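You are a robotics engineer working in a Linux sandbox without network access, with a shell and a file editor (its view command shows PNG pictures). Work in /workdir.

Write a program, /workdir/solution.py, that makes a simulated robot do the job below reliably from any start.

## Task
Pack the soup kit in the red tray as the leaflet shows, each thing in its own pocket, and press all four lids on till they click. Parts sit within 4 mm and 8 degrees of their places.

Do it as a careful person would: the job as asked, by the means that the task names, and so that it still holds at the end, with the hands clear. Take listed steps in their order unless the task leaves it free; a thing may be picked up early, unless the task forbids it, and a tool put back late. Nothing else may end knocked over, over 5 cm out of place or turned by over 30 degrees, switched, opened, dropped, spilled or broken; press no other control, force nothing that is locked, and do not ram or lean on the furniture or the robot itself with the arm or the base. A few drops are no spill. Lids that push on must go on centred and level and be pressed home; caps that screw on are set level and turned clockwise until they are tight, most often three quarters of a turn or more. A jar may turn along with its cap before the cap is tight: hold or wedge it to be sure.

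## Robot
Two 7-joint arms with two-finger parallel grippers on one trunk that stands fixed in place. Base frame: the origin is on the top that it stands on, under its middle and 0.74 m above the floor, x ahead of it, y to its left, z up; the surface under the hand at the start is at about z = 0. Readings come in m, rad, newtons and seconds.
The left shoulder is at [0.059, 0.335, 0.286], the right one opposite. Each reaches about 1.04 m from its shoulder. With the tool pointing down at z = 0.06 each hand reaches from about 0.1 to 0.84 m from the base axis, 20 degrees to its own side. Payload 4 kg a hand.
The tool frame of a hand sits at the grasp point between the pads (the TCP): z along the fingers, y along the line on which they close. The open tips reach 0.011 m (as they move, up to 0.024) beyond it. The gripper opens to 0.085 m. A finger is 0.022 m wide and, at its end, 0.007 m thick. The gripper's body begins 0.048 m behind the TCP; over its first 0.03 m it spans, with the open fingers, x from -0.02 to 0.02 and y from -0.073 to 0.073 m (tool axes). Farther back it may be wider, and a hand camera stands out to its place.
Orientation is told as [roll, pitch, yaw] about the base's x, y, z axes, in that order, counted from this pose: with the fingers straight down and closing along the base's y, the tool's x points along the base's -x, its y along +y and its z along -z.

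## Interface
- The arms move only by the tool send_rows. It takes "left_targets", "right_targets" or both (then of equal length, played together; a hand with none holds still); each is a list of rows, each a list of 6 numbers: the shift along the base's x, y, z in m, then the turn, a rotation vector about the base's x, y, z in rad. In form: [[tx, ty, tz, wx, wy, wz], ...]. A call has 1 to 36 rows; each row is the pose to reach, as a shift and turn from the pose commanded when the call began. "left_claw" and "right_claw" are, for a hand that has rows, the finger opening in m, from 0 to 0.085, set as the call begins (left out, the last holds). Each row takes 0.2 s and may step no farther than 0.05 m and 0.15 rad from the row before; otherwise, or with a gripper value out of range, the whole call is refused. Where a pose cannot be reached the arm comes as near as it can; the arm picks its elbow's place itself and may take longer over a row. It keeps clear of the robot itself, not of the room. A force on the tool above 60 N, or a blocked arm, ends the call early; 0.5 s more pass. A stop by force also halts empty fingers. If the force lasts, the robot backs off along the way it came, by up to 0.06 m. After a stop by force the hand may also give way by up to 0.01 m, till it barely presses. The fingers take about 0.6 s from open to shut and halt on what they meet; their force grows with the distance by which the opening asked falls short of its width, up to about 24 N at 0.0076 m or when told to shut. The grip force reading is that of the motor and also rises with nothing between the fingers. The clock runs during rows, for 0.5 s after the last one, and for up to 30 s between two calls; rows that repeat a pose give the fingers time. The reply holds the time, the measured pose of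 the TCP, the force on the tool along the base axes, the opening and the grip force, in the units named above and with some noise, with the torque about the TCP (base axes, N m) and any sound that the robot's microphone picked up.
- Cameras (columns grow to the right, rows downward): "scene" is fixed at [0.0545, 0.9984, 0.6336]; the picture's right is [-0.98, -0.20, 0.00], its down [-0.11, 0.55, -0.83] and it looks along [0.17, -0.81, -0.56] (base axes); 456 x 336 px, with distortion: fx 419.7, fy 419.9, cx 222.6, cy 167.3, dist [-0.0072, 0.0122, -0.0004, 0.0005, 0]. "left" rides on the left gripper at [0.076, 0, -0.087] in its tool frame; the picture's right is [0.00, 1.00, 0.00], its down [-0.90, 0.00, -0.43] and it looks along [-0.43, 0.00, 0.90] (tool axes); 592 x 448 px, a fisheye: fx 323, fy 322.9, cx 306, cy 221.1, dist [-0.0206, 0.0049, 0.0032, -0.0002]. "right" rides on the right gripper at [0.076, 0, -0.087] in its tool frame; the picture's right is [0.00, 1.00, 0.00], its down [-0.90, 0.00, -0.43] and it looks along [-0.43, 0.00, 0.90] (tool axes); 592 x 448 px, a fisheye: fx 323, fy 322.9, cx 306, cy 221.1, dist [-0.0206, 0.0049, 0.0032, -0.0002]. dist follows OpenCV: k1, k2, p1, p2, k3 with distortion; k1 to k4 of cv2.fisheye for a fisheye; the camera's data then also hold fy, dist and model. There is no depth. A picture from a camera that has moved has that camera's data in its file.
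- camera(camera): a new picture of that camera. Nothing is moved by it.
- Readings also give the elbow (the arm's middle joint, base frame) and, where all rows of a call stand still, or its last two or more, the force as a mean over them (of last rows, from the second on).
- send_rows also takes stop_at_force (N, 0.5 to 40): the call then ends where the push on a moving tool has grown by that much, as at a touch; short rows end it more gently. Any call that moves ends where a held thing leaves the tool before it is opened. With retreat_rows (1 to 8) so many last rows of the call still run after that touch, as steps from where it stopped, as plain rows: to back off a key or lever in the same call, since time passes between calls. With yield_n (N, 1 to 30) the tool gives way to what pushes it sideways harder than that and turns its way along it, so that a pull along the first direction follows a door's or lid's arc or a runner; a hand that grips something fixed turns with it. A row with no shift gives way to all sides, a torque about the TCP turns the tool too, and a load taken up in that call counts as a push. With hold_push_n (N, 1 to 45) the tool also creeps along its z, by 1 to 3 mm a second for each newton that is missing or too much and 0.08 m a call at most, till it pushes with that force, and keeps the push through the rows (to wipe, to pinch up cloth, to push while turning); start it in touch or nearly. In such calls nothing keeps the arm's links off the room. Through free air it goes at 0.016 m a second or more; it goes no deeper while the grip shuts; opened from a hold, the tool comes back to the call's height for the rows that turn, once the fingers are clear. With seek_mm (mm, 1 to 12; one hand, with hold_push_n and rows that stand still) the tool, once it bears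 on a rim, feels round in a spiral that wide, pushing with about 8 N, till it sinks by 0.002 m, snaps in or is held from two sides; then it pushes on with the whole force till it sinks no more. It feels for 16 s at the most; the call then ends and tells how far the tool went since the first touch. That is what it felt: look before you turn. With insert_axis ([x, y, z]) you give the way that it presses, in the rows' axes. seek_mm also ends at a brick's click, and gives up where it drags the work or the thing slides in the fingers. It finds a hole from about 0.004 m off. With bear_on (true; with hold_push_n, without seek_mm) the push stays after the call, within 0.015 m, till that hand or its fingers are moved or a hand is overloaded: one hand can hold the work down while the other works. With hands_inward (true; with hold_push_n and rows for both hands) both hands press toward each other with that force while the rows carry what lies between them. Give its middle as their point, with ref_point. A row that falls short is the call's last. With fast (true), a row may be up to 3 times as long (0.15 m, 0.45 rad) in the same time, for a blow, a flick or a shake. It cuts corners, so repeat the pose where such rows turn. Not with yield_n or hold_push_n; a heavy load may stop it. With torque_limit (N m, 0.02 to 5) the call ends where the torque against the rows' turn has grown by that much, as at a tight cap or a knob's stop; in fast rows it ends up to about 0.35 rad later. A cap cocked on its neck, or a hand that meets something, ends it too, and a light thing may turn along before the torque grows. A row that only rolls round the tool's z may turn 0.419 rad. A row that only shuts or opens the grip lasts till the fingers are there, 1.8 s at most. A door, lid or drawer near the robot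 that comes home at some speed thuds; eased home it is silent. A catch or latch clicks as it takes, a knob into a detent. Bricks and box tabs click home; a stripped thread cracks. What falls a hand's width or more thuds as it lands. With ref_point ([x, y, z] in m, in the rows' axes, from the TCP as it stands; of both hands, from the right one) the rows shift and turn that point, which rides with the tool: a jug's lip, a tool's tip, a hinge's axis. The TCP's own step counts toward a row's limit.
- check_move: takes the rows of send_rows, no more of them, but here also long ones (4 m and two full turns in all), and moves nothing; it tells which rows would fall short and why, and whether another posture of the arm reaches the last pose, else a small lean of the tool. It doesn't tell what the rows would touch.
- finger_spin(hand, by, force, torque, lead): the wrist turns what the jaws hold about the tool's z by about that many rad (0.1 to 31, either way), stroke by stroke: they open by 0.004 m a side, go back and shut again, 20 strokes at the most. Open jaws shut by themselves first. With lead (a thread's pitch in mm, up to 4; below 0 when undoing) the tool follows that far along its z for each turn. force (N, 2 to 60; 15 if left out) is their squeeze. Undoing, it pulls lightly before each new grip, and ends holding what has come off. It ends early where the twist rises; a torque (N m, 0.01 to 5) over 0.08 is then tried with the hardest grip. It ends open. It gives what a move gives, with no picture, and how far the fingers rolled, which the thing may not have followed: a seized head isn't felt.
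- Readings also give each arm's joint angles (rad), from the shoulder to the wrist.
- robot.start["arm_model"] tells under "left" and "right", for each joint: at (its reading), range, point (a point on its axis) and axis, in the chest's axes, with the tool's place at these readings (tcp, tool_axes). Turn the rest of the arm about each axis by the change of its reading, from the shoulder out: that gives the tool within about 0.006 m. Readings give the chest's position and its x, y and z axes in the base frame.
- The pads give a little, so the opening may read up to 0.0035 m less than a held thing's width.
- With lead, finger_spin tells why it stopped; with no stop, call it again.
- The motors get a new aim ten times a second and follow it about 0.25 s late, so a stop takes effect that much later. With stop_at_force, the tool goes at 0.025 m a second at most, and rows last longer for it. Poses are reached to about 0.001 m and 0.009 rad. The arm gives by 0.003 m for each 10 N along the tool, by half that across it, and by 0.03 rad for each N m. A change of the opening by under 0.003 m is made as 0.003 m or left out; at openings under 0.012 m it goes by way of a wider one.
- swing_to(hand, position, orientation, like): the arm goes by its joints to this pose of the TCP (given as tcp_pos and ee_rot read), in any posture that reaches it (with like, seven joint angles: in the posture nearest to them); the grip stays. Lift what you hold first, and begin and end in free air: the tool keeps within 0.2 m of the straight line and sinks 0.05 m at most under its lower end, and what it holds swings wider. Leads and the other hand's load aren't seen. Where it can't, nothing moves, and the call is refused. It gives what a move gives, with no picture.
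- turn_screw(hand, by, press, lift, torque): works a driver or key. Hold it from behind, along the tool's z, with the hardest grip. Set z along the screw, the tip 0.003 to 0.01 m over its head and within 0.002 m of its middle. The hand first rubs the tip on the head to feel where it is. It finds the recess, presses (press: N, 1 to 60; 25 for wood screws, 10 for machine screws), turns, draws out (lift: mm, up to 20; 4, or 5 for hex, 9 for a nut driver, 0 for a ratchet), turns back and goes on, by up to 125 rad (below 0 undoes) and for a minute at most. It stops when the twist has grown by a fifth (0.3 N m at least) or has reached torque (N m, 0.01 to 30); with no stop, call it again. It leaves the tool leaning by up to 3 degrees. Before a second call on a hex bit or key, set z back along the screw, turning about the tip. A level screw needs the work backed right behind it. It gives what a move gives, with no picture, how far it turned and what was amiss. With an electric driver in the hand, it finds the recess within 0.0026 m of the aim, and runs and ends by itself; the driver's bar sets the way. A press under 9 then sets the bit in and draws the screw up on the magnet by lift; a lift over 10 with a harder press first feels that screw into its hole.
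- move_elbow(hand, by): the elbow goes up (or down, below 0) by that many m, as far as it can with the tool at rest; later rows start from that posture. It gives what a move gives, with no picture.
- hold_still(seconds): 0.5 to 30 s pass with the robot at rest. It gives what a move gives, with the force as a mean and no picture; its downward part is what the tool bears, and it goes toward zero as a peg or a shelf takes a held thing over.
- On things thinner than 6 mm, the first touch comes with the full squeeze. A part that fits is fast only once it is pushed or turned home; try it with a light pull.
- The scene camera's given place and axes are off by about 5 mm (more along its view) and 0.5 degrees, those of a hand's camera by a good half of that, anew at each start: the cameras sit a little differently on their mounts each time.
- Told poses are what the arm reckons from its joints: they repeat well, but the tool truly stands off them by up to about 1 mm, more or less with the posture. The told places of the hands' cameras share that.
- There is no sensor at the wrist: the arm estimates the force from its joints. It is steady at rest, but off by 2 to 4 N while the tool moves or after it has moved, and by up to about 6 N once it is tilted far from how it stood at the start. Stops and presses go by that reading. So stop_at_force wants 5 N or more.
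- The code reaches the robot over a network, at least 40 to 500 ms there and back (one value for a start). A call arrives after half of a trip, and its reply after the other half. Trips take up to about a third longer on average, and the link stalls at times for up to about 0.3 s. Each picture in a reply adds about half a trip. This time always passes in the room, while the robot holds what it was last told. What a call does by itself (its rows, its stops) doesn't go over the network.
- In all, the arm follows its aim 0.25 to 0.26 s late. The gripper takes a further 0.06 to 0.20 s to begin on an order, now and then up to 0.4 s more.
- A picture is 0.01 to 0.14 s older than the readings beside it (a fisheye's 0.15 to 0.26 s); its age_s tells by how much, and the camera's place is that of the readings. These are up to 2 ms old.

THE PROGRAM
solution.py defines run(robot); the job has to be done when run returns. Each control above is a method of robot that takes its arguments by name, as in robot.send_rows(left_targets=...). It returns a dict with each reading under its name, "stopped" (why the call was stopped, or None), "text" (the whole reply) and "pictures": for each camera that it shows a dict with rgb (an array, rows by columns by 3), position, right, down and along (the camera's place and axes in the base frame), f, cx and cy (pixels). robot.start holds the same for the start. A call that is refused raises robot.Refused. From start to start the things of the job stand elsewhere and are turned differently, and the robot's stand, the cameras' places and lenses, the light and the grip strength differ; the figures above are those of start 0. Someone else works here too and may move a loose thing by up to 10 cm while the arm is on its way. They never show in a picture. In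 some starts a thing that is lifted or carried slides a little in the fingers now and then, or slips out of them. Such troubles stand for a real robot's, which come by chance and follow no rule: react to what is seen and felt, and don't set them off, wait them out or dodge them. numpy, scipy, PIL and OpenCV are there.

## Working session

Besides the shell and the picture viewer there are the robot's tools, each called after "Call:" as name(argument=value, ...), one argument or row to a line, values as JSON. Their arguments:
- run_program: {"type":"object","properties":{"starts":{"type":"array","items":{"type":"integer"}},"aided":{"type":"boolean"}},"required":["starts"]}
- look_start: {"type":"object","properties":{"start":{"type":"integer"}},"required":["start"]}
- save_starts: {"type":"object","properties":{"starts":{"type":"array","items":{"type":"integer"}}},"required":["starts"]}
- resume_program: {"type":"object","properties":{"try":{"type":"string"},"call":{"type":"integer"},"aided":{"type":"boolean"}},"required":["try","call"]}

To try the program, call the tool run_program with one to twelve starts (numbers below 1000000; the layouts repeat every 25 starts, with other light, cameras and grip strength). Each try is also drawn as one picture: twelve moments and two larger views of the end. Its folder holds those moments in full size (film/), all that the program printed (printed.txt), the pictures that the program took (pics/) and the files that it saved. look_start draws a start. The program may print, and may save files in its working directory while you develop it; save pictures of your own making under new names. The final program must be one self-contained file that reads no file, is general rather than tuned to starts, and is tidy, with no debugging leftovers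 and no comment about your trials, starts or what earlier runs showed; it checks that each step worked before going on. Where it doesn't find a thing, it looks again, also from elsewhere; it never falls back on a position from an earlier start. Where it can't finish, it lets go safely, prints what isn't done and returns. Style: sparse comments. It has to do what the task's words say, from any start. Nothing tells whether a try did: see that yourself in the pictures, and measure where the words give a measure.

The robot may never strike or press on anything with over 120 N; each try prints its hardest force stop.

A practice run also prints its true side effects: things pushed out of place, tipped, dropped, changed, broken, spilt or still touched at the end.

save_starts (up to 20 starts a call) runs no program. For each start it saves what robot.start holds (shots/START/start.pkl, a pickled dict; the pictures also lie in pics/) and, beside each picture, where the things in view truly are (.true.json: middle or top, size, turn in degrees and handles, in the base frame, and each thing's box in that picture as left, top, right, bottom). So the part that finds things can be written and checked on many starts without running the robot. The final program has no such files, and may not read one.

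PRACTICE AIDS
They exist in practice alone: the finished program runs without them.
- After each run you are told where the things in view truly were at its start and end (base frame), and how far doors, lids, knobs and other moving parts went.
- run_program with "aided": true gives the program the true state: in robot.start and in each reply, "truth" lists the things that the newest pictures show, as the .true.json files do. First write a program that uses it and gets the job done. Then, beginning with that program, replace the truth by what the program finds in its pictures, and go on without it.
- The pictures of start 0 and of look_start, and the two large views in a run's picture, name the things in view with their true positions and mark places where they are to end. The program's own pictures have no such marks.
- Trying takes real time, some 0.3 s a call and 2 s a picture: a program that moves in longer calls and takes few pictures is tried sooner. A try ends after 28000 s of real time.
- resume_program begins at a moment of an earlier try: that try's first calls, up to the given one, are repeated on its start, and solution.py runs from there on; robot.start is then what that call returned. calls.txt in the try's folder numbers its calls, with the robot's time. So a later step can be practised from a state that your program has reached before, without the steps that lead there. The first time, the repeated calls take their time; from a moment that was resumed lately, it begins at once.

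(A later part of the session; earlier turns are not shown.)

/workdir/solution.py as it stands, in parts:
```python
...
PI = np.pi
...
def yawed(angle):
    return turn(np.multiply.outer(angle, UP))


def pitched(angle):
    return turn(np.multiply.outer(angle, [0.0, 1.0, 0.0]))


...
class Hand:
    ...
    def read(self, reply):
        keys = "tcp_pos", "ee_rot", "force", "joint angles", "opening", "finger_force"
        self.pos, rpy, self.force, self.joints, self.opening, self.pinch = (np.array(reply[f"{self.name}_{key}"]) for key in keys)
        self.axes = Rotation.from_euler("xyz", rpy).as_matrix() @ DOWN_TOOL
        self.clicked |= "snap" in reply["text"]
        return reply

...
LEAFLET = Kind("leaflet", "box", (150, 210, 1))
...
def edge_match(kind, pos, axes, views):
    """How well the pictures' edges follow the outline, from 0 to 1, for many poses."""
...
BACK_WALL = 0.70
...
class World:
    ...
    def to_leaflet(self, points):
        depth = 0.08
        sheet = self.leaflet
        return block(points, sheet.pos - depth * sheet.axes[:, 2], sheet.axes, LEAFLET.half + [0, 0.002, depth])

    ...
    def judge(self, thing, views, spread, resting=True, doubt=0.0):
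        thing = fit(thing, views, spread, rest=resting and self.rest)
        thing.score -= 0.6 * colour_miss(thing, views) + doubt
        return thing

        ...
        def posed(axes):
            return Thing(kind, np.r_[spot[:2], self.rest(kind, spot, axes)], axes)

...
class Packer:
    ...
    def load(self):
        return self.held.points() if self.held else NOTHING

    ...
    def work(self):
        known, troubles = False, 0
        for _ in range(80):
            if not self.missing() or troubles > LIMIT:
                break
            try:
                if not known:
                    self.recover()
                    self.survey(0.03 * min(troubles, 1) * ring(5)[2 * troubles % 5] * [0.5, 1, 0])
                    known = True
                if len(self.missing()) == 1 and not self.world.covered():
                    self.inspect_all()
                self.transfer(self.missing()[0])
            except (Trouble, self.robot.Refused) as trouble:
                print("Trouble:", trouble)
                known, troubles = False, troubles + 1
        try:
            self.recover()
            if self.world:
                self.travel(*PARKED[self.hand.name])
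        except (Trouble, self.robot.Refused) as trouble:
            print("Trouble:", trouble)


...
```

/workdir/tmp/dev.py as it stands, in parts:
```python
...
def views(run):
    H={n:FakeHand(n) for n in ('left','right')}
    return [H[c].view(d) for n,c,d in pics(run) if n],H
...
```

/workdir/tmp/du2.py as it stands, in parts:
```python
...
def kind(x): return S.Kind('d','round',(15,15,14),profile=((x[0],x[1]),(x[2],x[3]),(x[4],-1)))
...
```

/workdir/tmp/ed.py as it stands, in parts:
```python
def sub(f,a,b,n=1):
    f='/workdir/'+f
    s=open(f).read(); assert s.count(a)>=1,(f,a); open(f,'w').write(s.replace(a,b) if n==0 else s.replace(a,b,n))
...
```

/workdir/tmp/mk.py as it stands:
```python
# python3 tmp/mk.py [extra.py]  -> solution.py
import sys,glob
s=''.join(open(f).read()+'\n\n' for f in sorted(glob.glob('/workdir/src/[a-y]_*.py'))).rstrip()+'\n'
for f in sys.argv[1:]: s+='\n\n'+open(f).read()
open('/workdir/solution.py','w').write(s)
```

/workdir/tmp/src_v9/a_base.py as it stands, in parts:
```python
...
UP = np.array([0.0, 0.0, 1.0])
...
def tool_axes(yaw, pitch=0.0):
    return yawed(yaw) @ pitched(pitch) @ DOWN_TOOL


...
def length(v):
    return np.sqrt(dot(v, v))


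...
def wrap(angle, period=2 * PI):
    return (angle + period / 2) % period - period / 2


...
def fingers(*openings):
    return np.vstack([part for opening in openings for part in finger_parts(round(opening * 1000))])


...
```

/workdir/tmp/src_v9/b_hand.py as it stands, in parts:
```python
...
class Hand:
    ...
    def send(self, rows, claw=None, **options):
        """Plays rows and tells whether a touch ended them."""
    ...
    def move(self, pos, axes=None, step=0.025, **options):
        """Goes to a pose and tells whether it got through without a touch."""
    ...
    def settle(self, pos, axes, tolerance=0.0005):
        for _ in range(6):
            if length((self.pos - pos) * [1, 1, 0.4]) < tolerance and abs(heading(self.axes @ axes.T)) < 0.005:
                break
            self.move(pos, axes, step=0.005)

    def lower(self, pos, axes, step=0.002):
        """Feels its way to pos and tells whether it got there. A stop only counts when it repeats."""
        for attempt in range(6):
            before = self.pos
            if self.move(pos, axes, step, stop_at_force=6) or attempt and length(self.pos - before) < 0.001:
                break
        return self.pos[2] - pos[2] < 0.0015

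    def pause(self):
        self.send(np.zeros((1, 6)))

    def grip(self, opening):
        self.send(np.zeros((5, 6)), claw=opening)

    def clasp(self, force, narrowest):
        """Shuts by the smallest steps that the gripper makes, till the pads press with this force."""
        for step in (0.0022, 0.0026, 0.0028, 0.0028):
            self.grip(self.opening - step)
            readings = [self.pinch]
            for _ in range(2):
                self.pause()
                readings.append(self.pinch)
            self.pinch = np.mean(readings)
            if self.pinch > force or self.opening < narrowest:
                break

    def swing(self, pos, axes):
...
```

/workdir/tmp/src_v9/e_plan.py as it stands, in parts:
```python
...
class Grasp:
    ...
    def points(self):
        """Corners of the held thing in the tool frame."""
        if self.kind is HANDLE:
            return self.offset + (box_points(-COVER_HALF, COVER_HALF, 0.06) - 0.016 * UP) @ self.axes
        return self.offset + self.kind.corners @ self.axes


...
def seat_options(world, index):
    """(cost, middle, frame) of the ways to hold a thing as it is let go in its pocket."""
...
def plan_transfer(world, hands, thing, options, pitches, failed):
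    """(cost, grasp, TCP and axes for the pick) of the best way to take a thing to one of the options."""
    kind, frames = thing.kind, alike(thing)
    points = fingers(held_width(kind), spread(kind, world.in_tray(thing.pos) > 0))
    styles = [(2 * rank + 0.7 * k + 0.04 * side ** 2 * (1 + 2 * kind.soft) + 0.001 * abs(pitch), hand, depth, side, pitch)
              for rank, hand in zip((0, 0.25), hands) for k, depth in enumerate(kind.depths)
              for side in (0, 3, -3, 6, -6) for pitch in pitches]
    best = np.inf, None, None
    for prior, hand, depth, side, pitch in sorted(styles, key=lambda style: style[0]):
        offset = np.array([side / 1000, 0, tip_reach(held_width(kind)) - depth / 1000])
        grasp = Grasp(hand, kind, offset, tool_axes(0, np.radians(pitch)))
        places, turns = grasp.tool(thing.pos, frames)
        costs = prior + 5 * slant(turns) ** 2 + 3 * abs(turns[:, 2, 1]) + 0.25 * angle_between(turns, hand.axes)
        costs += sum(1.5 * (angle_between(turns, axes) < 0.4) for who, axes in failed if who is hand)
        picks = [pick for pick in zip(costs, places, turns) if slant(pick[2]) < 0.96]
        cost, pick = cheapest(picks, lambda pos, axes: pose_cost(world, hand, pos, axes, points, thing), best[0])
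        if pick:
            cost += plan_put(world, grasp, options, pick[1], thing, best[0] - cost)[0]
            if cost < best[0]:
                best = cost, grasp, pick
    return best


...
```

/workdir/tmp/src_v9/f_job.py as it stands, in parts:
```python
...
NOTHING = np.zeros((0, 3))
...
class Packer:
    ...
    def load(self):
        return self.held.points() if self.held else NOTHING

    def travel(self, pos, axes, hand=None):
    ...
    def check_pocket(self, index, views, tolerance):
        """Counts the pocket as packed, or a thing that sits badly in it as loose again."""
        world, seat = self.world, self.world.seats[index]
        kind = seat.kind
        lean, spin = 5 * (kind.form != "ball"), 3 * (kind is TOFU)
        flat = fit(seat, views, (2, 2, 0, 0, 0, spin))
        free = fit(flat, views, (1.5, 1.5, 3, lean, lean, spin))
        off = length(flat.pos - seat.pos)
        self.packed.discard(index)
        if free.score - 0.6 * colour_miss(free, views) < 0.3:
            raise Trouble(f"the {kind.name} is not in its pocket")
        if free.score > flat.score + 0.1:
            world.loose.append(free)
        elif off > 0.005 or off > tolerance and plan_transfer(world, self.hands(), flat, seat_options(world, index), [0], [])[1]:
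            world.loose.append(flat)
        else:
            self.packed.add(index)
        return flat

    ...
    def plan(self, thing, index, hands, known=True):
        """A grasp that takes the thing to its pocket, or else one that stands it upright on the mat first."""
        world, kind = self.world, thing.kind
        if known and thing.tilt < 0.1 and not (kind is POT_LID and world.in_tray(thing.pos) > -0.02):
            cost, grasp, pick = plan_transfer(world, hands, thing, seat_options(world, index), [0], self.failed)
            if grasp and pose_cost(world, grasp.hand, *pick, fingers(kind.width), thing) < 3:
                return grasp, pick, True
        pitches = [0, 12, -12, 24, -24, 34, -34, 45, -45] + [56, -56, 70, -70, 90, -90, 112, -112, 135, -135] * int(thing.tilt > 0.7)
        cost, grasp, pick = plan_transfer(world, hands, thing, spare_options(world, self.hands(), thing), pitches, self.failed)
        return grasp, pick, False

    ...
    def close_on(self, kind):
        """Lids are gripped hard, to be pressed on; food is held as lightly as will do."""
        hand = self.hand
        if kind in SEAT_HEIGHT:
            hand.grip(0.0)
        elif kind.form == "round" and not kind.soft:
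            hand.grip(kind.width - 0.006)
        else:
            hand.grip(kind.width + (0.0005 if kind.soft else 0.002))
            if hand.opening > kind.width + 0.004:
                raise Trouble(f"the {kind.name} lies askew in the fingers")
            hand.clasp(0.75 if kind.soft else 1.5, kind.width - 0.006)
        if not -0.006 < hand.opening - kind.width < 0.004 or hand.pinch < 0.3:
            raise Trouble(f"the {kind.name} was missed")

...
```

```bash
cd /workdir/tmp; cat ed.py; python3 - <<'E'
from ed import *
sub(B,'''    def clasp(self, force, narrowest):
        """Shuts by the smallest steps that the gripper makes, till the pads press with this force."""
        for step in (0.0022, 0.0026, 0.0028, 0.0028):
            self.grip(self.opening - step)
            readings = [self.pinch]
            for _ in range(2):
                self.pause()
                readings.append(self.pinch)
            self.pinch = np.mean(readings)
            if self.pinch > force or self.opening < narrowest:
                break
''','''    def clasp(self, openings, force):
        """Shuts to one opening after another till the pads press with this force."""
        for opening in openings:
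            if self.opening - opening < 0.002:  # too small a move for the gripper
                self.grip(self.opening + 0.0035)
            self.grip(opening)
            readings = [self.pinch]
            for _ in range(2):
                self.pause()
                readings.append(self.pinch)
            self.pinch = np.mean(readings)
            if self.pinch > force:
                break
''')
sub(F,'''            hand.clasp(0.75 if kind.soft else 1.5, kind.width - 0.006)
''','''            squeezes, force = ([2.2, 3.4, 4.4, 5.4], 0.8) if kind.soft else ([0.8, 4, 7], 1.5)
            hand.clasp(kind.width - np.array(squeezes) / 1000, force)
''')
sub(F,'''        return self.held.points() if self.held else NOTHING
''','''        """The held thing's corners, as low as they get if it slides in the fingers."""
        return self.held.points() + 0.015 * UP if self.held else NOTHING
''')
sub(F,"            cost, grasp, pick = plan_transfer(world, hands, thing, seat_options(world, index), [0], self.failed)","            grasp, pick = plan_transfer(world, hands, thing, seat_options(world, index), [0], self.failed)")
sub(F,"        cost, grasp, pick = plan_transfer(world, hands, thing, spare_options","        grasp, pick = plan_transfer(world, hands, thing, spare_options")
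sub(F,"seat_options(world, index), [0], [])[1]:","seat_options(world, index), [0], [])[0]:")
sub(E,'''"""(cost, grasp, TCP and axes for the pick) of the best way to take a thing to one of the options."""''','''"""The grasp, and the TCP and axes for the pick, of the best way to take a thing to one of the options."""''')
sub(E,'''                best = cost, grasp, pick
    return best
''','''                best = cost, grasp, pick
    return best[1:]
''')
E
grep -n "plan_transfer" *.py ../src/*.py | cut -c1-170; awk 'length>132{print FILENAME": "FNR": "$0}' ../src/*.py
```

```text
def sub(f,a,b,n=1):
    f='/workdir/'+f
    s=open(f).read(); assert s.count(a)>=1,(f,a); open(f,'w').write(s.replace(a,b) if n==0 else s.replace(a,b,n))
A,B,C,D,E,F=('src/%s.py'%n for n in 'a_base b_hand c_things d_world e_plan f_job'.split());G='tmp/dbg.py'
_S.py:1062:def plan_transfer(world, hands, thing, options, pitches, failed):
_S.py:1340:        elif off > 0.005 or off > tolerance and plan_transfer(world, self.hands(), flat, seat_options(world, index), [0], [])[1]:
_S.py:1362:            cost, grasp, pick = plan_transfer(world, hands, thing, seat_options(world, index), [0], self.failed)
_S.py:1366:        cost, grasp, pick = plan_transfer(world, hands, thing, spare_options(world, self.hands(), thing), pitches, self.failed)
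r9.py:8:            cost, grasp, pick = plan_transfer(world, self.hands(), thing, spare_options(world, thing), pitches, [])
r9.py:13:                cost, grasp, pick = plan_transfer(world, [self.hand], thing, spare_options(world, thing), pitches, [])
../src/e_plan.py:124:def plan_transfer(world, hands, thing, options, pitches, failed):
../src/f_job.py:205:        elif off > 0.005 or off > tolerance and plan_transfer(world, self.hands(), flat, seat_options(world, index), [0], [])[0]:
../src/f_job.py:227:            grasp, pick = plan_transfer(world, hands, thing, seat_options(world, index), [0], self.failed)
../src/f_job.py:231:        grasp, pick = plan_transfer(world, hands, thing, spare_options(world, self.hands(), thing), pitches, self.failed)
../src/d_world.py: 70:         best = np.concatenate([edge_match(LEAFLET, pos[k:k + 300], axes[k:k + 300], views[::2]) for k in range(0, len(pos), 300)]).argmax()
../src/d_world.py: 82:         return np.min([self.to_leaflet(points), np.maximum(cloth + 0.25 * (z - 0.03), z - 0.13), BACK_WALL - points[..., 0], *posts], 0)
../src/d_world.py: 245:             others += [self.judge(posed(yawed(a) @ pitched(kind.rests[0])), views, (3, 3, 0, 0, 0, 15)) for a in np.arange(8) * PI / 4]
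../src/f_job.py: 230:         pitches = [0, 12, -12, 24, -24, 34, -34, 45, -45] + [56, -56, 70, -70, 90, -90, 112, -112, 135, -135] * int(thing.tilt > 0.7)
```

```bash
cd /workdir/tmp; python3 - <<'E'
from ed import *
sub(F,"([0.8, 4, 7], 1.5)","([0.8, 3.3, 6], 1.5)")
sub(D,'''        best = np.concatenate([edge_match(LEAFLET, pos[k:k + 300], axes[k:k + 300], views[::2]) for k in range(0, len(pos), 300)]).argmax()
''','''        batches = zip(np.array_split(pos, 20), np.array_split(axes, 20))
        best = np.concatenate([edge_match(LEAFLET, *batch, views[::2]) for batch in batches]).argmax()
''')
sub(D,'''        return np.min([self.to_leaflet(points), np.maximum(cloth + 0.25 * (z - 0.03), z - 0.13), BACK_WALL - points[..., 0], *posts], 0)
''','''        heap = np.maximum(cloth + 0.25 * (z - 0.03), z - 0.13)
        return np.min([self.to_leaflet(points), heap, BACK_WALL - points[..., 0], *posts], 0)
''')
sub(D,'''            others += [self.judge(posed(yawed(a) @ pitched(kind.rests[0])), views, (3, 3, 0, 0, 0, 15)) for a in np.arange(8) * PI / 4]
''','''            toppled = yawed(np.arange(8) * PI / 4) @ pitched(kind.rests[0])
            others += [self.judge(posed(axes), views, (3, 3, 0, 0, 0, 15)) for axes in toppled]
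''')
sub(F,'''        pitches = [0, 12, -12, 24, -24, 34, -34, 45, -45] + [56, -56, 70, -70, 90, -90, 112, -112, 135, -135] * int(thing.tilt > 0.7)
''','''        leans = [12, 24, 34, 45] + ([56, 70, 90, 112, 135] if thing.tilt > 0.7 else [])
        pitches = [0] + [sign * lean for lean in leans for sign in (1, -1)]
''')
sub(F,'''        known, troubles = False, 0
''','''        known, troubles = False, 0
        mishaps = Trouble, ValueError, self.robot.Refused
''')
sub(F,"except (Trouble, self.robot.Refused) as trouble:","except mishaps as trouble:",0)
E
cd ..; awk 'length>128{print FILENAME": "FNR": "length}' src/*.py; python3 tmp/mk.py; python3 -c "import solution"; python3 -m pyflakes solution.py 2>&1 | head; cp -r src tmp/src_v10; cd tmp; cat plan2.py | head -50
```

```text
src/b_hand.py: 23: 130
src/d_world.py: 250: 131
src/d_world.py: 269: 130
src/d_world.py: 272: 132
src/d_world.py: 274: 131
src/f_job.py: 7: 131
src/f_job.py: 205: 129
python3.13: No module named pyflakes
from q import *
from plan import Rob,deg
import time,glob,re
def worlds():
    out={}
    for r in sorted(glob.glob('/workdir/runs/0[3-6]*_start*')):
        fs=sorted(glob.glob(r+'/world*.pkl'),key=lambda f:int(re.findall(r'world(\d+)',f)[0]))
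        if fs:
            d=pickle.load(open(fs[0],'rb'))
            if isinstance(d,dict) and len(d['loose'])==19 and not d['packed']: out[int(r.split('start')[1])%25]=fs[0]
    return out
def load(f):
    P=S.Packer(Rob);W=load_world(f);W.packed=P.packed;P.world=W;return P,W
if __name__=='__main__':
  Wd=worlds();print(sorted(Wd))
  first=int(sys.argv[1]); rng=np.random.default_rng(int(sys.argv[2]))
  for s in (map(int,sys.argv[3:]) if sys.argv[3:] else sorted(Wd)):
    if s not in Wd: continue
    P,W=load(Wd[s]);print('layout',s,flush=True)
    for i in range(19):
        kind=S.POCKETS[i][0];th=min(W.of(kind),key=lambda t:S.length(t.pos[:2]-W.tray[:2]))
        if i<first: W.loose.remove(th);P.packed.add(i);continue
        true=S.yawed(rng.uniform(0,7))@S.pitched(rng.choice(kind.rests)) if kind.form=='ball' else None
        for k in range(7):
            t0=time.time()
            th.rolled=kind in S.FOOTED
            hands=[h for h in P.hands() if th.rolled and S.plan_orbit(W,h,th,th.pos)]
            doubt=th.rolled and (hands or S.viewing_spots(W,P.hands(),th))
            if th.rolled and not doubt: print('  NOSPOT',i)
            g,pick,direct=P.plan(th,i,hands or P.hands())
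            P.hand=h=g.hand if g else P.left if th.pos[1]>0.1 else P.right
            n=len(S.plan_orbit(W,h,th,th.pos)) if doubt else -1
            if doubt:
                th.axes=true if n else np.eye(3)
                g,pick,direct=P.plan(th,i,[h],bool(n))
            if not g: print('  FAIL',i,kind.name,th.pos,deg(th.tilt));W.loose.remove(th);break
            pc=S.pose_cost(W,h,*pick,S.fingers(S.spread(kind,False)),th)
            W.loose.remove(th)
            c,put=S.plan_put(W,g,S.seat_options(W,i) if direct else S.spare_options(W,P.hands(),th),pick[1])
            mid=put[0]+put[1]@g.offset
            h.pos,h.axes=put[0]+S.UP*.04,put[1]
            new=S.Thing(kind,mid-S.UP*.001,put[1]@g.axes.T)
            if pc>1.5 or time.time()-t0>8 or not direct or S.slant(pick[1])>.3 or doubt and n<23: print('  %2d %-10s'%(i,kind.name),(th.pos[:2]*1000).round(),'orbit',n,'tilt',deg(th.tilt),'->',deg(new.tilt),h.name[0],'slant',deg(S.slant(pick[1])),'pc %.1f'%pc,'off',(g.offset*1000).round()[::2],'|','put' if direct else 'STAGE',((mid-(W.seats[i].pos if direct else 0))*1000).round(1),'slant',deg(S.slant(put[1])),'c %.1f'%c,'t %.1f'%(time.time()-t0),flush=True)
            if direct: break
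            th=new;W.loose.append(th)
            if doubt and n: true=th.axes
        else: print('  ENDLESS',i);W.loose.remove(th)
        P.packed.add(i)
```

```bash
cd /workdir; python3 tmp/mk.py tmp/dbg.py; python3 -c "import ast;ast.parse(open('solution.py').read())"
```

```text
(no output)
```

Call:
run_program(
  starts=[302,304,309,311,316,320,323,324],
)

```text
start 302: the program ran to its end; ended at 2241 s after 1253 calls; force stops 0; side effects: kt dumpling1 broken; picture: runs/065_start302/film.png
truly, at the start (base frame, m): black soup ball middle [0.241, 0.297, 0.023], turned -178.0 degrees; black soup ball middle [0.229, 0.407, 0.023], turned -93.0 degrees; black soup ball middle [0.23, 0.482, 0.023], turned -78.0 degrees; white fish ball middle [0.14, 0.251, 0.013], turned -62.0 degrees; white fish ball middle [0.312, 0.407, 0.023], turned -78.0 degrees; white fish ball middle [0.139, 0.367, 0.013], turned 59.0 degrees; fried tofu piece middle [0.42, 0.342, 0.022], turned -81.0 degrees; fried tofu piece middle [0.421, 0.458, 0.022], turned 1.0 degrees; dumpling middle [0.358, 0.358, 0.024], turned -28.0 degrees; dumpling middle [0.486, 0.427, 0.024], turned -129.0 degrees; small lime middle [0.368, 0.499, 0.023], turned -15.0 degrees; braised quail egg middle [0.487, 0.498, 0.022], turned -144.0 degrees; white seasoning pot middle [0.232, 0.17, 0.023], turned -90.0 degrees; yellow seasoning pot middle [0.179, 0.098, 0.018], turned 44.0 degrees; blue seasoning pot middle [0.138, 0.451, 0.013], turned 123.0 degrees; pot lid middle [0.278, -0.056, 0.015], turned -152.0 degrees
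truly, at the end (base frame, m): black soup ball middle [0.365, 0.257, 0.026], turned -101.0 degrees; black soup ball middle [0.364, 0.214, 0.026], turned -65.0 degrees; black soup ball middle [0.365, 0.171, 0.026], turned -47.0 degrees; white fish ball middle [0.323, 0.214, 0.026], turned -48.0 degrees; white fish ball middle [0.323, 0.257, 0.026], turned -92.0 degrees; white fish ball middle [0.323, 0.172, 0.026], turned 43.0 degrees; fried tofu piece middle [0.326, 0.089, 0.025], turned -90.0 degrees; fried tofu piece middle [0.325, 0.131, 0.025], turned 0.0 degrees; dumpling middle [0.37, 0.088, 0.027], turned -14.0 degrees; dumpling middle [0.371, 0.131, 0.027], turned -177.0 degrees; small lime middle [0.414, 0.087, 0.026], turned 0.0 degrees; braised quail egg middle [0.447, 0.086, 0.025], turned -174.0 degrees; white seasoning pot middle [0.432, 0.247, 0.026], turned -136.0 degrees; yellow seasoning pot middle [0.431, 0.187, 0.026], turned 73.0 degrees; blue seasoning pot middle [0.431, 0.13, 0.026], turned 135.0 degrees; pot lid middle [0.432, 0.247, 0.037], turned 118.0 degrees
830 Trouble: the dumpling is not where it was
1253 The kit is packed and all four lids have clicked.
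calls 1253 t 2240.6 cpu 155

start 304: the program ran to its end; ended at 2298 s after 1377 calls; force stops 0; side effects: none; picture: runs/065_start304/film.png
truly, at the start (base frame, m): black soup ball middle [0.245, 0.222, 0.023], turned 147.0 degrees; black soup ball middle [0.139, 0.264, 0.013], turned 106.0 degrees; black soup ball middle [0.15, 0.337, 0.013], turned -159.0 degrees; white fish ball middle [0.311, 0.335, 0.023], turned -89.0 degrees; white fish ball middle [0.312, 0.408, 0.023], turned -78.0 degrees; white fish ball middle [0.31, 0.479, 0.023], turned -83.0 degrees; fried tofu piece middle [0.391, 0.331, 0.022], turned -115.0 degrees; fried tofu piece middle [0.525, 0.42, 0.018], turned 176.0 degrees; dumpling middle [0.477, 0.361, 0.024], turned 132.0 degrees; dumpling middle [0.465, 0.414, 0.024], turned -2.0 degrees; small lime middle [0.369, 0.534, 0.013], turned -173.0 degrees; braised quail egg middle [0.489, 0.485, 0.022], turned -37.0 degrees; white seasoning pot middle [0.172, 0.2, 0.013], turned 44.0 degrees; yellow seasoning pot middle [0.131, -0.04, 0.013], turned 172.0 degrees; blue seasoning pot middle [0.244, 0.491, 0.023], turned -29.0 degrees; pot lid middle [0.134, 0.117, 0.005], turned -100.0 degrees
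truly, at the end (base frame, m): black soup ball middle [0.365, 0.255, 0.026], turned 86.0 degrees; black soup ball middle [0.366, 0.213, 0.026], turned 120.0 degrees; black soup ball middle [0.366, 0.171, 0.026], turned -116.0 degrees; white fish ball middle [0.324, 0.254, 0.026], turned -133.0 degrees; white fish ball middle [0.325, 0.213, 0.026], turned -168.0 degrees; white fish ball middle [0.323, 0.17, 0.026], turned -53.0 degrees; fried tofu piece middle [0.327, 0.087, 0.025], turned -90.0 degrees; fried tofu piece middle [0.327, 0.129, 0.025], turned 90.0 degrees; dumpling middle [0.373, 0.087, 0.027], turned 134.0 degrees; dumpling middle [0.373, 0.129, 0.027], turned -30.0 degrees; small lime middle [0.415, 0.085, 0.026], turned -150.0 degrees; braised quail egg middle [0.45, 0.085, 0.025], turned -70.0 degrees; white seasoning pot middle [0.431, 0.245, 0.026], turned 86.0 degrees; yellow seasoning pot middle [0.432, 0.187, 0.026], turned 171.0 degrees; blue seasoning pot middle [0.432, 0.128, 0.026], turned -30.0 degrees; pot lid middle [0.431, 0.245, 0.037], turned -40.0 degrees
759 Trouble: stopped in row 7 (left hand): the held thing left the tool; the commanded pose is now the measured one
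1377 The kit is packed and all four lids have clicked.
calls 1377 t 2298.4 cpu 139

start 309: the program ran to its end; ended at 2401 s after 1469 calls; force stops 0; side effects: none; picture: runs/065_start309/film.png
truly, at the start (base frame, m): black soup ball middle [0.262, 0.171, 0.023], turned 116.0 degrees; black soup ball middle [0.162, 0.33, 0.013], turned -155.0 degrees; black soup ball middle [0.229, 0.482, 0.023], turned -78.0 degrees; white fish ball middle [0.311, 0.335, 0.023], turned -89.0 degrees; white fish ball middle [0.312, 0.408, 0.023], turned -78.0 degrees; white fish ball middle [0.134, 0.493, 0.013], turned 24.0 degrees; fried tofu piece middle [0.391, 0.331, 0.022], turned -115.0 degrees; fried tofu piece middle [0.484, 0.516, 0.022], turned 97.0 degrees; dumpling middle [0.49, 0.323, 0.024], turned -74.0 degrees; dumpling middle [0.403, 0.41, 0.024], turned 77.0 degrees; small lime middle [0.348, 0.592, 0.013], turned -175.0 degrees; braised quail egg middle [0.574, 0.419, 0.012], turned -97.0 degrees; white seasoning pot middle [0.171, 0.419, 0.013], turned 71.0 degrees; yellow seasoning pot middle [0.213, 0.064, 0.023], turned 125.0 degrees; blue seasoning pot middle [0.183, 0.264, 0.02], turned -49.0 degrees; pot lid middle [0.216, -0.019, 0.015], turned 178.0 degrees
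truly, at the end (base frame, m): black soup ball middle [0.364, 0.257, 0.026], turned 56.0 degrees; black soup ball middle [0.364, 0.214, 0.026], turned -112.0 degrees; black soup ball middle [0.364, 0.173, 0.026], turned -48.0 degrees; white fish ball middle [0.322, 0.256, 0.026], turned -134.0 degrees; white fish ball middle [0.321, 0.214, 0.026], turned -167.0 degrees; white fish ball middle [0.323, 0.173, 0.026], turned 55.0 degrees; fried tofu piece middle [0.324, 0.089, 0.025], turned 180.0 degrees; fried tofu piece middle [0.323, 0.132, 0.025], turned -180.0 degrees; dumpling middle [0.369, 0.089, 0.027], turned 151.0 degrees; dumpling middle [0.37, 0.131, 0.027], turned 48.0 degrees; small lime middle [0.413, 0.088, 0.026], turned -150.0 degrees; braised quail egg middle [0.448, 0.087, 0.025], turned -90.0 degrees; white seasoning pot middle [0.429, 0.247, 0.026], turned 68.0 degrees; yellow seasoning pot middle [0.43, 0.189, 0.026], turned 155.0 degrees; blue seasoning pot middle [0.431, 0.131, 0.026], turned 165.0 degrees; pot lid middle [0.429, 0.247, 0.037], turned 13.0 degrees
164 Trouble: the yellow pot is not where it was
1469 The kit is packed and all four lids have clicked.
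calls 1469 t 2400.6 cpu 149

start 311: the program ran to its end; ended at 2602 s after 1441 calls; force stops 0; side effects: kt dumpling0 broken; picture: runs/065_start311/film.png
truly, at the start (base frame, m): black soup ball middle [0.197, 0.509, 0.023], turned -155.0 degrees; black soup ball middle [0.139, 0.307, 0.013], turned -89.0 degrees; black soup ball middle [0.151, 0.254, 0.013], turned -75.0 degrees; white fish ball middle [0.311, 0.335, 0.023], turned -89.0 degrees; white fish ball middle [0.312, 0.408, 0.023], turned -78.0 degrees; white fish ball middle [0.31, 0.479, 0.023], turned -83.0 degrees; fried tofu piece middle [0.361, 0.378, 0.022], turned -68.0 degrees; fried tofu piece middle [0.418, 0.39, 0.022], turned -169.0 degrees; dumpling middle [0.472, 0.33, 0.024], turned -91.0 degrees; dumpling middle [0.478, 0.556, 0.015], turned -7.0 degrees; small lime middle [0.377, 0.443, 0.023], turned -136.0 degrees; braised quail egg middle [0.499, 0.438, 0.022], turned 150.0 degrees; white seasoning pot middle [0.216, 0.287, 0.023], turned -108.0 degrees; yellow seasoning pot middle [0.166, 0.146, 0.013], turned 166.0 degrees; blue seasoning pot middle [0.138, 0.421, 0.013], turned 81.0 degrees; pot lid middle [0.206, 0.008, 0.015], turned 43.0 degrees
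truly, at the end (base frame, m): black soup ball middle [0.363, 0.171, 0.026], turned -112.0 degrees; black soup ball middle [0.363, 0.213, 0.026], turned -120.0 degrees; black soup ball middle [0.363, 0.256, 0.026], turned -45.0 degrees; white fish ball middle [0.322, 0.255, 0.026], turned -134.0 degrees; white fish ball middle [0.322, 0.214, 0.026], turned -77.0 degrees; white fish ball middle [0.321, 0.171, 0.026], turned -53.0 degrees; fried tofu piece middle [0.325, 0.088, 0.025], turned -90.0 degrees; fried tofu piece middle [0.325, 0.13, 0.025], turned -180.0 degrees; dumpling middle [0.37, 0.089, 0.027], turned -75.0 degrees; dumpling middle [0.371, 0.131, 0.027], turned 60.0 degrees; small lime middle [0.413, 0.086, 0.026], turned -150.0 degrees; braised quail egg middle [0.446, 0.086, 0.025], turned 120.0 degrees; white seasoning pot middle [0.429, 0.247, 0.026], turned -79.0 degrees; yellow seasoning pot middle [0.43, 0.189, 0.026], turned -164.0 degrees; blue seasoning pot middle [0.43, 0.129, 0.026], turned 79.0 degrees; pot lid middle [0.43, 0.189, 0.037], turned 63.0 degrees
1441 The kit is packed and all four lids have clicked.
calls 1441 t 2602.0 cpu 134

start 316: the program ran to its end; ended at 2076 s after 1209 calls; force stops 0; side effects: none; picture: runs/065_start316/film.png
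truly, at the start (base frame, m): black soup ball middle [0.205, 0.332, 0.023], turned 48.0 degrees; black soup ball middle [0.136, 0.507, 0.013], turned -27.0 degrees; black soup ball middle [0.23, 0.482, 0.023], turned -78.0 degrees; white fish ball middle [0.311, 0.334, 0.023], turned -89.0 degrees; white fish ball middle [0.312, 0.407, 0.023], turned -78.0 degrees; white fish ball middle [0.31, 0.479, 0.023], turned -83.0 degrees; fried tofu piece middle [0.403, 0.354, 0.022], turned -23.0 degrees; fried tofu piece middle [0.391, 0.404, 0.022], turned -99.0 degrees; dumpling middle [0.473, 0.33, 0.024], turned -91.0 degrees; dumpling middle [0.483, 0.389, 0.024], turned 77.0 degrees; small lime middle [0.322, 0.541, 0.013], turned 46.0 degrees; braised quail egg middle [0.483, 0.512, 0.022], turned -43.0 degrees; white seasoning pot middle [0.216, 0.172, 0.023], turned -167.0 degrees; yellow seasoning pot middle [0.163, -0.056, 0.013], turned 147.0 degrees; blue seasoning pot middle [0.181, 0.239, 0.019], turned -40.0 degrees; pot lid middle [0.097, 0.147, 0.005], turned -70.0 degrees
truly, at the end (base frame, m): black soup ball middle [0.363, 0.259, 0.026], turned 79.0 degrees; black soup ball middle [0.365, 0.175, 0.026], turned -11.0 degrees; black soup ball middle [0.363, 0.217, 0.026], turned -48.0 degrees; white fish ball middle [0.32, 0.26, 0.026], turned -133.0 degrees; white fish ball middle [0.321, 0.218, 0.026], turned -168.0 degrees; white fish ball middle [0.321, 0.174, 0.026], turned -53.0 degrees; fried tofu piece middle [0.324, 0.091, 0.025], turned 0.0 degrees; fried tofu piece middle [0.323, 0.132, 0.025], turned -90.0 degrees; dumpling middle [0.369, 0.091, 0.027], turned -76.0 degrees; dumpling middle [0.37, 0.134, 0.027], turned 90.0 degrees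; small lime middle [0.412, 0.09, 0.026], turned 62.0 degrees; braised quail egg middle [0.447, 0.09, 0.025], turned -87.0 degrees; white seasoning pot middle [0.428, 0.25, 0.026], turned 150.0 degrees; yellow seasoning pot middle [0.429, 0.192, 0.026], turned 147.0 degrees; blue seasoning pot middle [0.429, 0.134, 0.026], turned -11.0 degrees; pot lid middle [0.429, 0.192, 0.037], turned -25.0 degrees
1209 The kit is packed and all four lids have clicked.
calls 1209 t 2076.3 cpu 99

start 320: the program ran to its end; ended at 2013 s after 1135 calls; force stops 0; side effects: none; picture: runs/065_start320/film.png
truly, at the start (base frame, m): black soup ball middle [0.176, 0.39, 0.013], turned -141.0 degrees; black soup ball middle [0.229, 0.407, 0.023], turned -93.0 degrees; black soup ball middle [0.229, 0.482, 0.023], turned -78.0 degrees; white fish ball middle [0.139, 0.461, 0.013], turned -161.0 degrees; white fish ball middle [0.312, 0.408, 0.023], turned -78.0 degrees; white fish ball middle [0.31, 0.479, 0.023], turned -83.0 degrees; fried tofu piece middle [0.391, 0.331, 0.022], turned -115.0 degrees; fried tofu piece middle [0.391, 0.404, 0.022], turned -99.0 degrees; dumpling middle [0.472, 0.33, 0.024], turned -91.0 degrees; dumpling middle [0.446, 0.387, 0.024], turned -115.0 degrees; small lime middle [0.154, 0.515, 0.013], turned 155.0 degrees; braised quail egg middle [0.47, 0.48, 0.022], turned -83.0 degrees; white seasoning pot middle [0.172, 0.293, 0.013], turned -97.0 degrees; yellow seasoning pot middle [0.168, 0.161, 0.013], turned -154.0 degrees; blue seasoning pot middle [0.252, 0.183, 0.023], turned -89.0 degrees; pot lid middle [0.258, 0.033, 0.015], turned 98.0 degrees
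truly, at the end (base frame, m): black soup ball middle [0.364, 0.212, 0.026], turned -174.0 degrees; black soup ball middle [0.363, 0.254, 0.026], turned -95.0 degrees; black soup ball middle [0.363, 0.169, 0.026], turned -36.0 degrees; white fish ball middle [0.323, 0.171, 0.026], turned -148.0 degrees; white fish ball middle [0.323, 0.254, 0.026], turned -91.0 degrees; white fish ball middle [0.323, 0.212, 0.026], turned 99.0 degrees; fried tofu piece middle [0.324, 0.086, 0.025], turned 179.0 degrees; fried tofu piece middle [0.325, 0.129, 0.025], turned -90.0 degrees; dumpling middle [0.37, 0.087, 0.027], turned -75.0 degrees; dumpling middle [0.371, 0.129, 0.027], turned -149.0 degrees; small lime middle [0.412, 0.084, 0.026], turned 168.0 degrees; braised quail egg middle [0.447, 0.084, 0.025], turned -132.0 degrees; white seasoning pot middle [0.431, 0.245, 0.026], turned -84.0 degrees; yellow seasoning pot middle [0.429, 0.186, 0.026], turned 164.0 degrees; blue seasoning pot middle [0.43, 0.128, 0.026], turned -76.0 degrees; pot lid middle [0.431, 0.245, 0.037], turned -21.0 degrees
1135 The kit is packed and all four lids have clicked.
calls 1135 t 2013.2 cpu 110

start 323: the program ran to its end; ended at 3159 s after 1925 calls; force stops 0; side effects: none; picture: runs/065_start323/film.png
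truly, at the start (base frame, m): black soup ball middle [0.314, 0.348, 0.023], turned -26.0 degrees; black soup ball middle [0.138, 0.176, 0.013], turned 116.0 degrees; black soup ball middle [0.23, 0.482, 0.023], turned -78.0 degrees; white fish ball middle [0.149, 0.467, 0.013], turned 95.0 degrees; white fish ball middle [0.312, 0.407, 0.023], turned -78.0 degrees; white fish ball middle [0.31, 0.479, 0.023], turned -83.0 degrees; fried tofu piece middle [0.417, 0.333, 0.022], turned 162.0 degrees; fried tofu piece middle [0.436, 0.426, 0.022], turned -40.0 degrees; dumpling middle [0.473, 0.33, 0.024], turned -91.0 degrees; dumpling middle [0.492, 0.408, 0.024], turned -50.0 degrees; small lime middle [0.39, 0.483, 0.023], turned -82.0 degrees; braised quail egg middle [0.483, 0.571, 0.011], turned -129.0 degrees; white seasoning pot middle [0.132, 0.239, 0.013], turned 65.0 degrees; yellow seasoning pot middle [0.169, 0.071, 0.013], turned -33.0 degrees; blue seasoning pot middle [0.143, 0.306, 0.013], turned -103.0 degrees; pot lid middle [0.234, 0.088, 0.015], turned 179.0 degrees
truly, at the end (base frame, m): black soup ball middle [0.368, 0.257, 0.026], turned -25.0 degrees; black soup ball middle [0.367, 0.214, 0.026], turned 87.0 degrees; black soup ball middle [0.367, 0.172, 0.026], turned -47.0 degrees; white fish ball middle [0.326, 0.174, 0.026], turned 124.0 degrees; white fish ball middle [0.326, 0.255, 0.026], turned -127.0 degrees; white fish ball middle [0.326, 0.214, 0.026], turned -53.0 degrees; fried tofu piece middle [0.329, 0.089, 0.025], turned 90.0 degrees; fried tofu piece middle [0.329, 0.13, 0.025], turned 0.0 degrees; dumpling middle [0.373, 0.089, 0.027], turned -76.0 degrees; dumpling middle [0.374, 0.131, 0.027], turned -63.0 degrees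; small lime middle [0.417, 0.087, 0.026], turned -68.0 degrees; braised quail egg middle [0.449, 0.087, 0.025], turned 60.0 degrees; white seasoning pot middle [0.433, 0.247, 0.026], turned 60.0 degrees; yellow seasoning pot middle [0.433, 0.188, 0.026], turned -50.0 degrees; blue seasoning pot middle [0.433, 0.131, 0.026], turned -118.0 degrees; pot lid middle [0.433, 0.247, 0.037], turned -91.0 degrees
521 Trouble: the pot lid does not go on
824 Trouble: the pot lid does not go on
1925 The kit is packed and all four lids have clicked.
calls 1925 t 3158.6 cpu 174

start 324: the program ran to its end; ended at 2286 s after 1380 calls; force stops 0; side effects: none; picture: runs/065_start324/film.png
truly, at the start (base frame, m): black soup ball middle [0.164, 0.45, 0.013], turned 1.0 degrees; black soup ball middle [0.147, 0.243, 0.013], turned -1.0 degrees; black soup ball middle [0.23, 0.482, 0.023], turned -78.0 degrees; white fish ball middle [0.311, 0.334, 0.023], turned -89.0 degrees; white fish ball middle [0.312, 0.407, 0.023], turned -78.0 degrees; white fish ball middle [0.148, 0.358, 0.013], turned -159.0 degrees; fried tofu piece middle [0.391, 0.321, 0.022], turned 109.0 degrees; fried tofu piece middle [0.406, 0.453, 0.022], turned -72.0 degrees; dumpling middle [0.457, 0.356, 0.024], turned 107.0 degrees; dumpling middle [0.501, 0.413, 0.024], turned 61.0 degrees; small lime middle [0.387, 0.533, 0.013], turned -39.0 degrees; braised quail egg middle [0.507, 0.512, 0.022], turned -95.0 degrees; white seasoning pot middle [0.232, 0.17, 0.023], turned -90.0 degrees; yellow seasoning pot middle [0.179, -0.036, 0.018], turned -150.0 degrees; blue seasoning pot middle [0.22, 0.419, 0.023], turned 137.0 degrees; pot lid middle [0.26, -0.082, 0.015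], turned 43.0 degrees
truly, at the end (base frame, m): black soup ball middle [0.361, 0.172, 0.026], turned 1.0 degrees; black soup ball middle [0.364, 0.256, 0.026], turned -61.0 degrees; black soup ball middle [0.364, 0.213, 0.026], turned -47.0 degrees; white fish ball middle [0.321, 0.255, 0.026], turned -133.0 degrees; white fish ball middle [0.323, 0.213, 0.026], turned -153.0 degrees; white fish ball middle [0.323, 0.171, 0.026], turned 167.0 degrees; fried tofu piece middle [0.325, 0.087, 0.025], turned 91.0 degrees; fried tofu piece middle [0.323, 0.13, 0.025], turned 0.0 degrees; dumpling middle [0.37, 0.088, 0.027], turned 122.0 degrees; dumpling middle [0.37, 0.129, 0.027], turned 139.0 degrees; small lime middle [0.413, 0.085, 0.026], turned -24.0 degrees; braised quail egg middle [0.447, 0.085, 0.025], turned -125.0 degrees; white seasoning pot middle [0.431, 0.245, 0.026], turned -136.0 degrees; yellow seasoning pot middle [0.429, 0.186, 0.026], turned -133.0 degrees; blue seasoning pot middle [0.429, 0.129, 0.026], turned 167.0 degrees; pot lid middle [0.431, 0.245, 0.037], turned 45.0 degrees
253 Trouble: the pot lid was missed
942 Trouble: stopped in row 6 (left hand): the held thing left the tool; the commanded pose is now the measured one
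1380 The kit is packed and all four lids have clicked.
calls 1380 t 2286.3 cpu 147
```

```bash
cd /workdir; for s in 302 304 309 311 316 320 323 324; do echo == $s; awk '/ pick <(dumpling|tofu)/{p=1; printf "%s %s:", $1, substr($4,2); match($0,/tilt [0-9]+/); printf " %s", substr($0,RSTART,RLENGTH); match($0,/off \[[^]]*\] pitch [0-9]+/); printf " %s |", substr($0,RSTART,RLENGTH); n=0; next} p&&/ grip /{n++; if(n>1){match($0,/open [0-9.]+\/[-0-9.]+/); printf " %s>%s", $4, substr($0,RSTART+5,RLENGTH-5)}} p&&/STOPPED/{printf " STOP"} p&&/put_in|set_aside|recover/{p=0; print " " $3}' runs/065_start$s/log.txt; done
```

```text
== 302
718 tofu: tilt 0 off [ 0.  0. 28.] pitch 0 | 30.5>30.4/0.0 27.8>28.1/1.6 put_in
759 tofu: tilt 0 off [ 0.  0. 28.] pitch 0 | 30.5>30.8/0.1 27.8>28.1/1.0 put_in
790 dumpling: tilt 0 off [ 3.  0. 19.] pitch 0 | 30.5>30.8/0.0 27.8>28.1/0.4 31.6>32.0/0.0 26.6>25.6/2.5 put_in
900 dumpling: tilt 0 off [ 0.  0. 19.] pitch 0 | 30.5>30.8/0.0 27.8>28.1/0.2 31.6>32.0/0.0 STOP 26.6>26.5/0.0 30.0>29.5/0.0 25.6>25.6/0.0 29.1>29.5/0.2 24.6>24.8/0.2 put_in
== 304
666 tofu: tilt 0 off [ 0.  0. 28.] pitch 0 | 30.5>30.7/0.1 27.8>28.3/0.7 put_in
712 tofu: tilt 24 off [ 0.  0. 22.] pitch 24 | 30.5>30.4/0.1 27.8>27.6/1.3 set_aside
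736 tofu: tilt 0 off [ 0.  0. 28.] pitch 0 | 30.5>30.7/0.0 27.8>28.1/1.5 31.6>32.0/0.0 26.6>26.5/2.3 put_in
836 tofu: tilt 0 off [ 0.  0. 28.] pitch 0 | 30.5>30.7/0.1 27.8>28.1/1.0 31.6>32.0/0.0 26.6>26.5/3.0 put_in
879 dumpling: tilt 0 off [-3.  0. 19.] pitch 0 | 30.5>29.9/0.1 27.8>27.6/0.4 put_in
912 dumpling: tilt 0 off [ 0.  0. 19.] pitch 0 | 30.5>30.4/0.1 27.8>27.6/0.0 31.1>31.7/0.1 26.6>27.3/0.3 put_in
== 309
764 tofu: tilt 0 off [ 0.  0. 28.] pitch 0 | 30.5>30.4/0.0 27.8>28.1/1.6 put_in
803 tofu: tilt 0 off [ 0.  0. 28.] pitch 0 | 30.5>30.7/0.1 27.8>27.1/1.8 put_in
850 dumpling: tilt 0 off [-3.  0. 19.] pitch 0 | 30.5>30.0/0.1 27.8>27.7/1.1 put_in
885 dumpling: tilt 0 off [ 0.  0. 19.] pitch 0 | 30.5>30.4/0.1 27.8>28.1/1.0 put_in
== 311
644 tofu: tilt 0 off [ 0.  0. 28.] pitch 0 | 30.5>31.2/0.0 STOP 27.8>28.3/2.5 put_in
676 tofu: tilt 0 off [ 0.  0. 28.] pitch 0 | 30.5>31.2/0.1 27.8>27.9/1.1 put_in
715 dumpling: tilt 0 off [-3.  0. 19.] pitch 0 | 30.5>30.8/0.1 27.8>27.9/0.5 31.4>30.8/0.0 STOP 26.6>26.8/0.1 30.7>30.8/0.1 STOP 25.6>25.6/0.0 29.5>30.0/0.0 STOP 24.6>24.9/0.4 put_in
772 dumpling: tilt 88 off [ 0.  0. 19.] pitch 56 | 30.5>30.4/0.1 27.8>27.6/0.6 31.1>31.5/0.0 26.6>27.2/0.7 set_aside
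804 dumpling: tilt 0 off [ 0.  0. 19.] pitch 0 | 30.5>30.8/0.0 27.8>28.3/0.2 31.8>31.9/0.0 26.6>26.0/1.4 put_in
== 316
717 tofu: tilt 0 off [ 0.  0. 28.] pitch 0 | 30.5>30.4/0.0 27.8>28.0/0.9 put_in
758 tofu: tilt 0 off [ 0.  0. 28.] pitch 0 | 30.5>30.8/0.1 27.8>28.4/0.2 31.9>32.3/0.0 26.6>27.2/2.6 put_in
792 dumpling: tilt 0 off [-3.  0. 19.] pitch 0 | 30.5>30.8/0.0 27.8>28.0/0.4 31.5>32.1/0.1 STOP 26.6>26.5/0.1 30.2>30.8/0.1 25.6>26.0/0.9 29.5>30.0/0.0 STOP 24.6>24.8/1.2 put_in
844 dumpling: tilt 0 off [ 0.  0. 19.] pitch 0 | 30.5>30.8/0.0 27.8>28.0/0.7 31.5>32.1/0.1 26.6>27.2/0.8 30.7>31.2/0.0 STOP 25.6>26.5/2.0 put_in
== 320
696 tofu: tilt 0 off [ 0.  0. 28.] pitch 0 | 30.5>30.4/0.1 27.8>27.6/1.3 put_in
732 tofu: tilt 0 off [ 0.  0. 28.] pitch 0 | 30.5>30.4/0.0 27.8>27.6/1.4 put_in
761 dumpling: tilt 0 off [-3.  0. 19.] pitch 0 | 30.5>30.4/0.0 27.8>27.9/0.3 31.4>31.5/0.1 26.6>26.0/1.8 put_in
799 dumpling: tilt 0 off [ 0.  0. 19.] pitch 0 | 30.5>30.4/0.1 27.8>27.6/0.6 31.1>31.5/0.1 26.6>27.2/1.2 put_in
== 323
1282 tofu: tilt 0 off [ 0.  0. 28.] pitch 0 | 30.5>30.4/0.1 27.8>27.6/1.0 put_in
1319 tofu: tilt 0 off [ 0.  0. 28.] pitch 0 | 30.5>30.8/0.1 27.8>27.9/1.1 put_in
1350 dumpling: tilt 0 off [-3.  0. 19.] pitch 0 | 30.5>30.8/0.1 27.8>27.9/0.3 31.4>31.2/0.0 STOP 26.6>27.2/0.0 30.7>31.2/0.1 25.6>26.4/1.3 put_in
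1399 dumpling: tilt 0 off [ 0.  0. 19.] pitch 0 | 30.5>30.0/0.1 27.8>27.6/0.8 put_in
== 324
815 tofu: tilt 0 off [ 0.  0. 28.] pitch 0 | 30.5>30.5/0.2 27.8>28.1/1.4 put_in
849 tofu: tilt 0 off [ 0.  0. 28.] pitch 0 | 30.5>30.8/0.0 27.8>28.1/1.1 put_in
885 dumpling: tilt 0 off [-3.  0. 19.] pitch 0 | 30.5>31.3/0.1 27.8>26.7/2.2 put_in
929 dumpling: tilt 0 off [ 0.  0. 19.] pitch 0 | 30.5>30.5/0.1 27.8>28.1/1.4 put_in
1026 dumpling: tilt 0 off [ 0.  0. 19.] pitch 0 | 30.5>30.8/0.1 27.8>28.1/0.5 31.6>32.1/0.1 26.6>26.5/2.6 put_in
```

```bash
cd /workdir; grep -l "broken" runs/*/printed.txt runs/*/*.txt 2>/dev/null | sort -u | head -20; ls runs/065_start302; cat runs/065_start302/printed.txt | cut -c1-300
```

```text
calls.txt
film
film.png
log.txt
pics
printed.txt
solution.py
texts.txt
views.jsonl
world87.pkl
world896.pkl
830 Trouble: the dumpling is not where it was
1253 The kit is packed and all four lids have clicked.
calls 1253 t 2240.6 cpu 155
```

```bash
cd /workdir; python3 - <<'E'
import json,glob
f=sorted(glob.glob('shots/2/pics/*.true.json')+glob.glob('shots/*/pics/*left.true.json'))[0]
d=json.load(open(f)); d=d if isinstance(d,list) else d.get('things',d)
print([o for o in d if 'dumpl' in o['name']][:1])
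E
cat > tmp/gx_head.py <<'E'
import json
def experiment(robot, protocol, names=("dumpling",)):
    hand = Hand(robot, "left"); out = open("data.jsonl", "w"); state = {}
    read0 = hand.read
    def read(rep):
        read0(rep); state["rep"] = rep; return rep
    hand.read = read
    things = robot.start["truth"]
    def rec(tag, opening=None, rows=5):
        hand.send(np.zeros((rows if opening is not None else 1, 6)), claw=None if opening is None else opening / 1000)
        rep = state["rep"]
        o = min(rep["truth"], key=lambda o: length(np.array(o["centre"]) - state["at"]))
        print(json.dumps(dict(k=state["k"], name=o["name"], tag=tag, ask=opening, op=round(float(hand.opening) * 1000, 1), f=float(hand.pinch), stop=bool(rep["stopped"]), t=rep["t"],
              size=o.get("size"), c=o["centre"], yaw=o.get("yaw"), tilt=o.get("tilt"))), file=out, flush=True)
        return float(hand.opening) * 1000, float(hand.pinch)
    for k, o in enumerate(things):
        if not any(n in o["name"] for n in names) or o.get("tilt", 0) > 3 or o["centre"][2] < 0.021: continue
        c = np.array(o["centre"]); state["at"] = c; state["k"] = k
        others = [np.array(p["centre"]) for p in things if p is not o]
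        def gap(yaw):
            tips = c + UP * 0.019 + fingers(0.042) @ tool_axes(yaw).T; tips = tips[tips[:, 2] < 0.04]
            return min(min(length((tips - p)[:, :2]).min() for p in others), 0.03) - 0.002 * abs(yaw)
        yaws = np.radians(np.arange(-60, 61, 10)) if "dump" in o["name"] else wrap(np.radians(o["yaw"] + np.array([0, 90])), PI)
        yaw = max(yaws, key=gap)
        if gap(yaw) < 0.021: continue
        axes = tool_axes(yaw); pos = c + UP * (0.019 if "dump" in o["name"] else 0.022)
        hand.grip(0.042); hand.move(pos + 0.08 * UP, axes); hand.settle(pos + 0.05 * UP, axes); robot.camera(camera="left")
        hand.lower(pos, axes); hand.settle(pos, axes)
        protocol(rec, hand)
        hand.grip(0.042); hand.move(pos + 0.08 * UP, axes, step=0.008)
E
cat > tmp/gx1.py <<'E'
def protocol(rec, hand):
    for tag, seq, n in (("a", (30.5, 27.8), 4), ("b", (29.5, 26.8), 4), ("a2", (30.5, 27.8), 1), ("c", (28.5, 25.8), 3), ("a3", (30.5, 27.8), 1)):
        for _ in range(n):
            for o in seq: rec(tag, o)
            rec(tag); rec(tag)
            rec("open", 42)
def run(robot): experiment(robot, protocol)
E
cat src/a_base.py src/b_hand.py tmp/gx_head.py tmp/gx1.py > solution.py
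```

```text
[{'name': 'dumpling', 'centre': [0.452, 0.321, 0.024], 'size': [0.03, 0.03, 0.028], 'yaw': 116.0, 'tilt': 0, 'foot_top_z': [0.01, 0.038], 'box': [158, 194, 182, 218]}]
```

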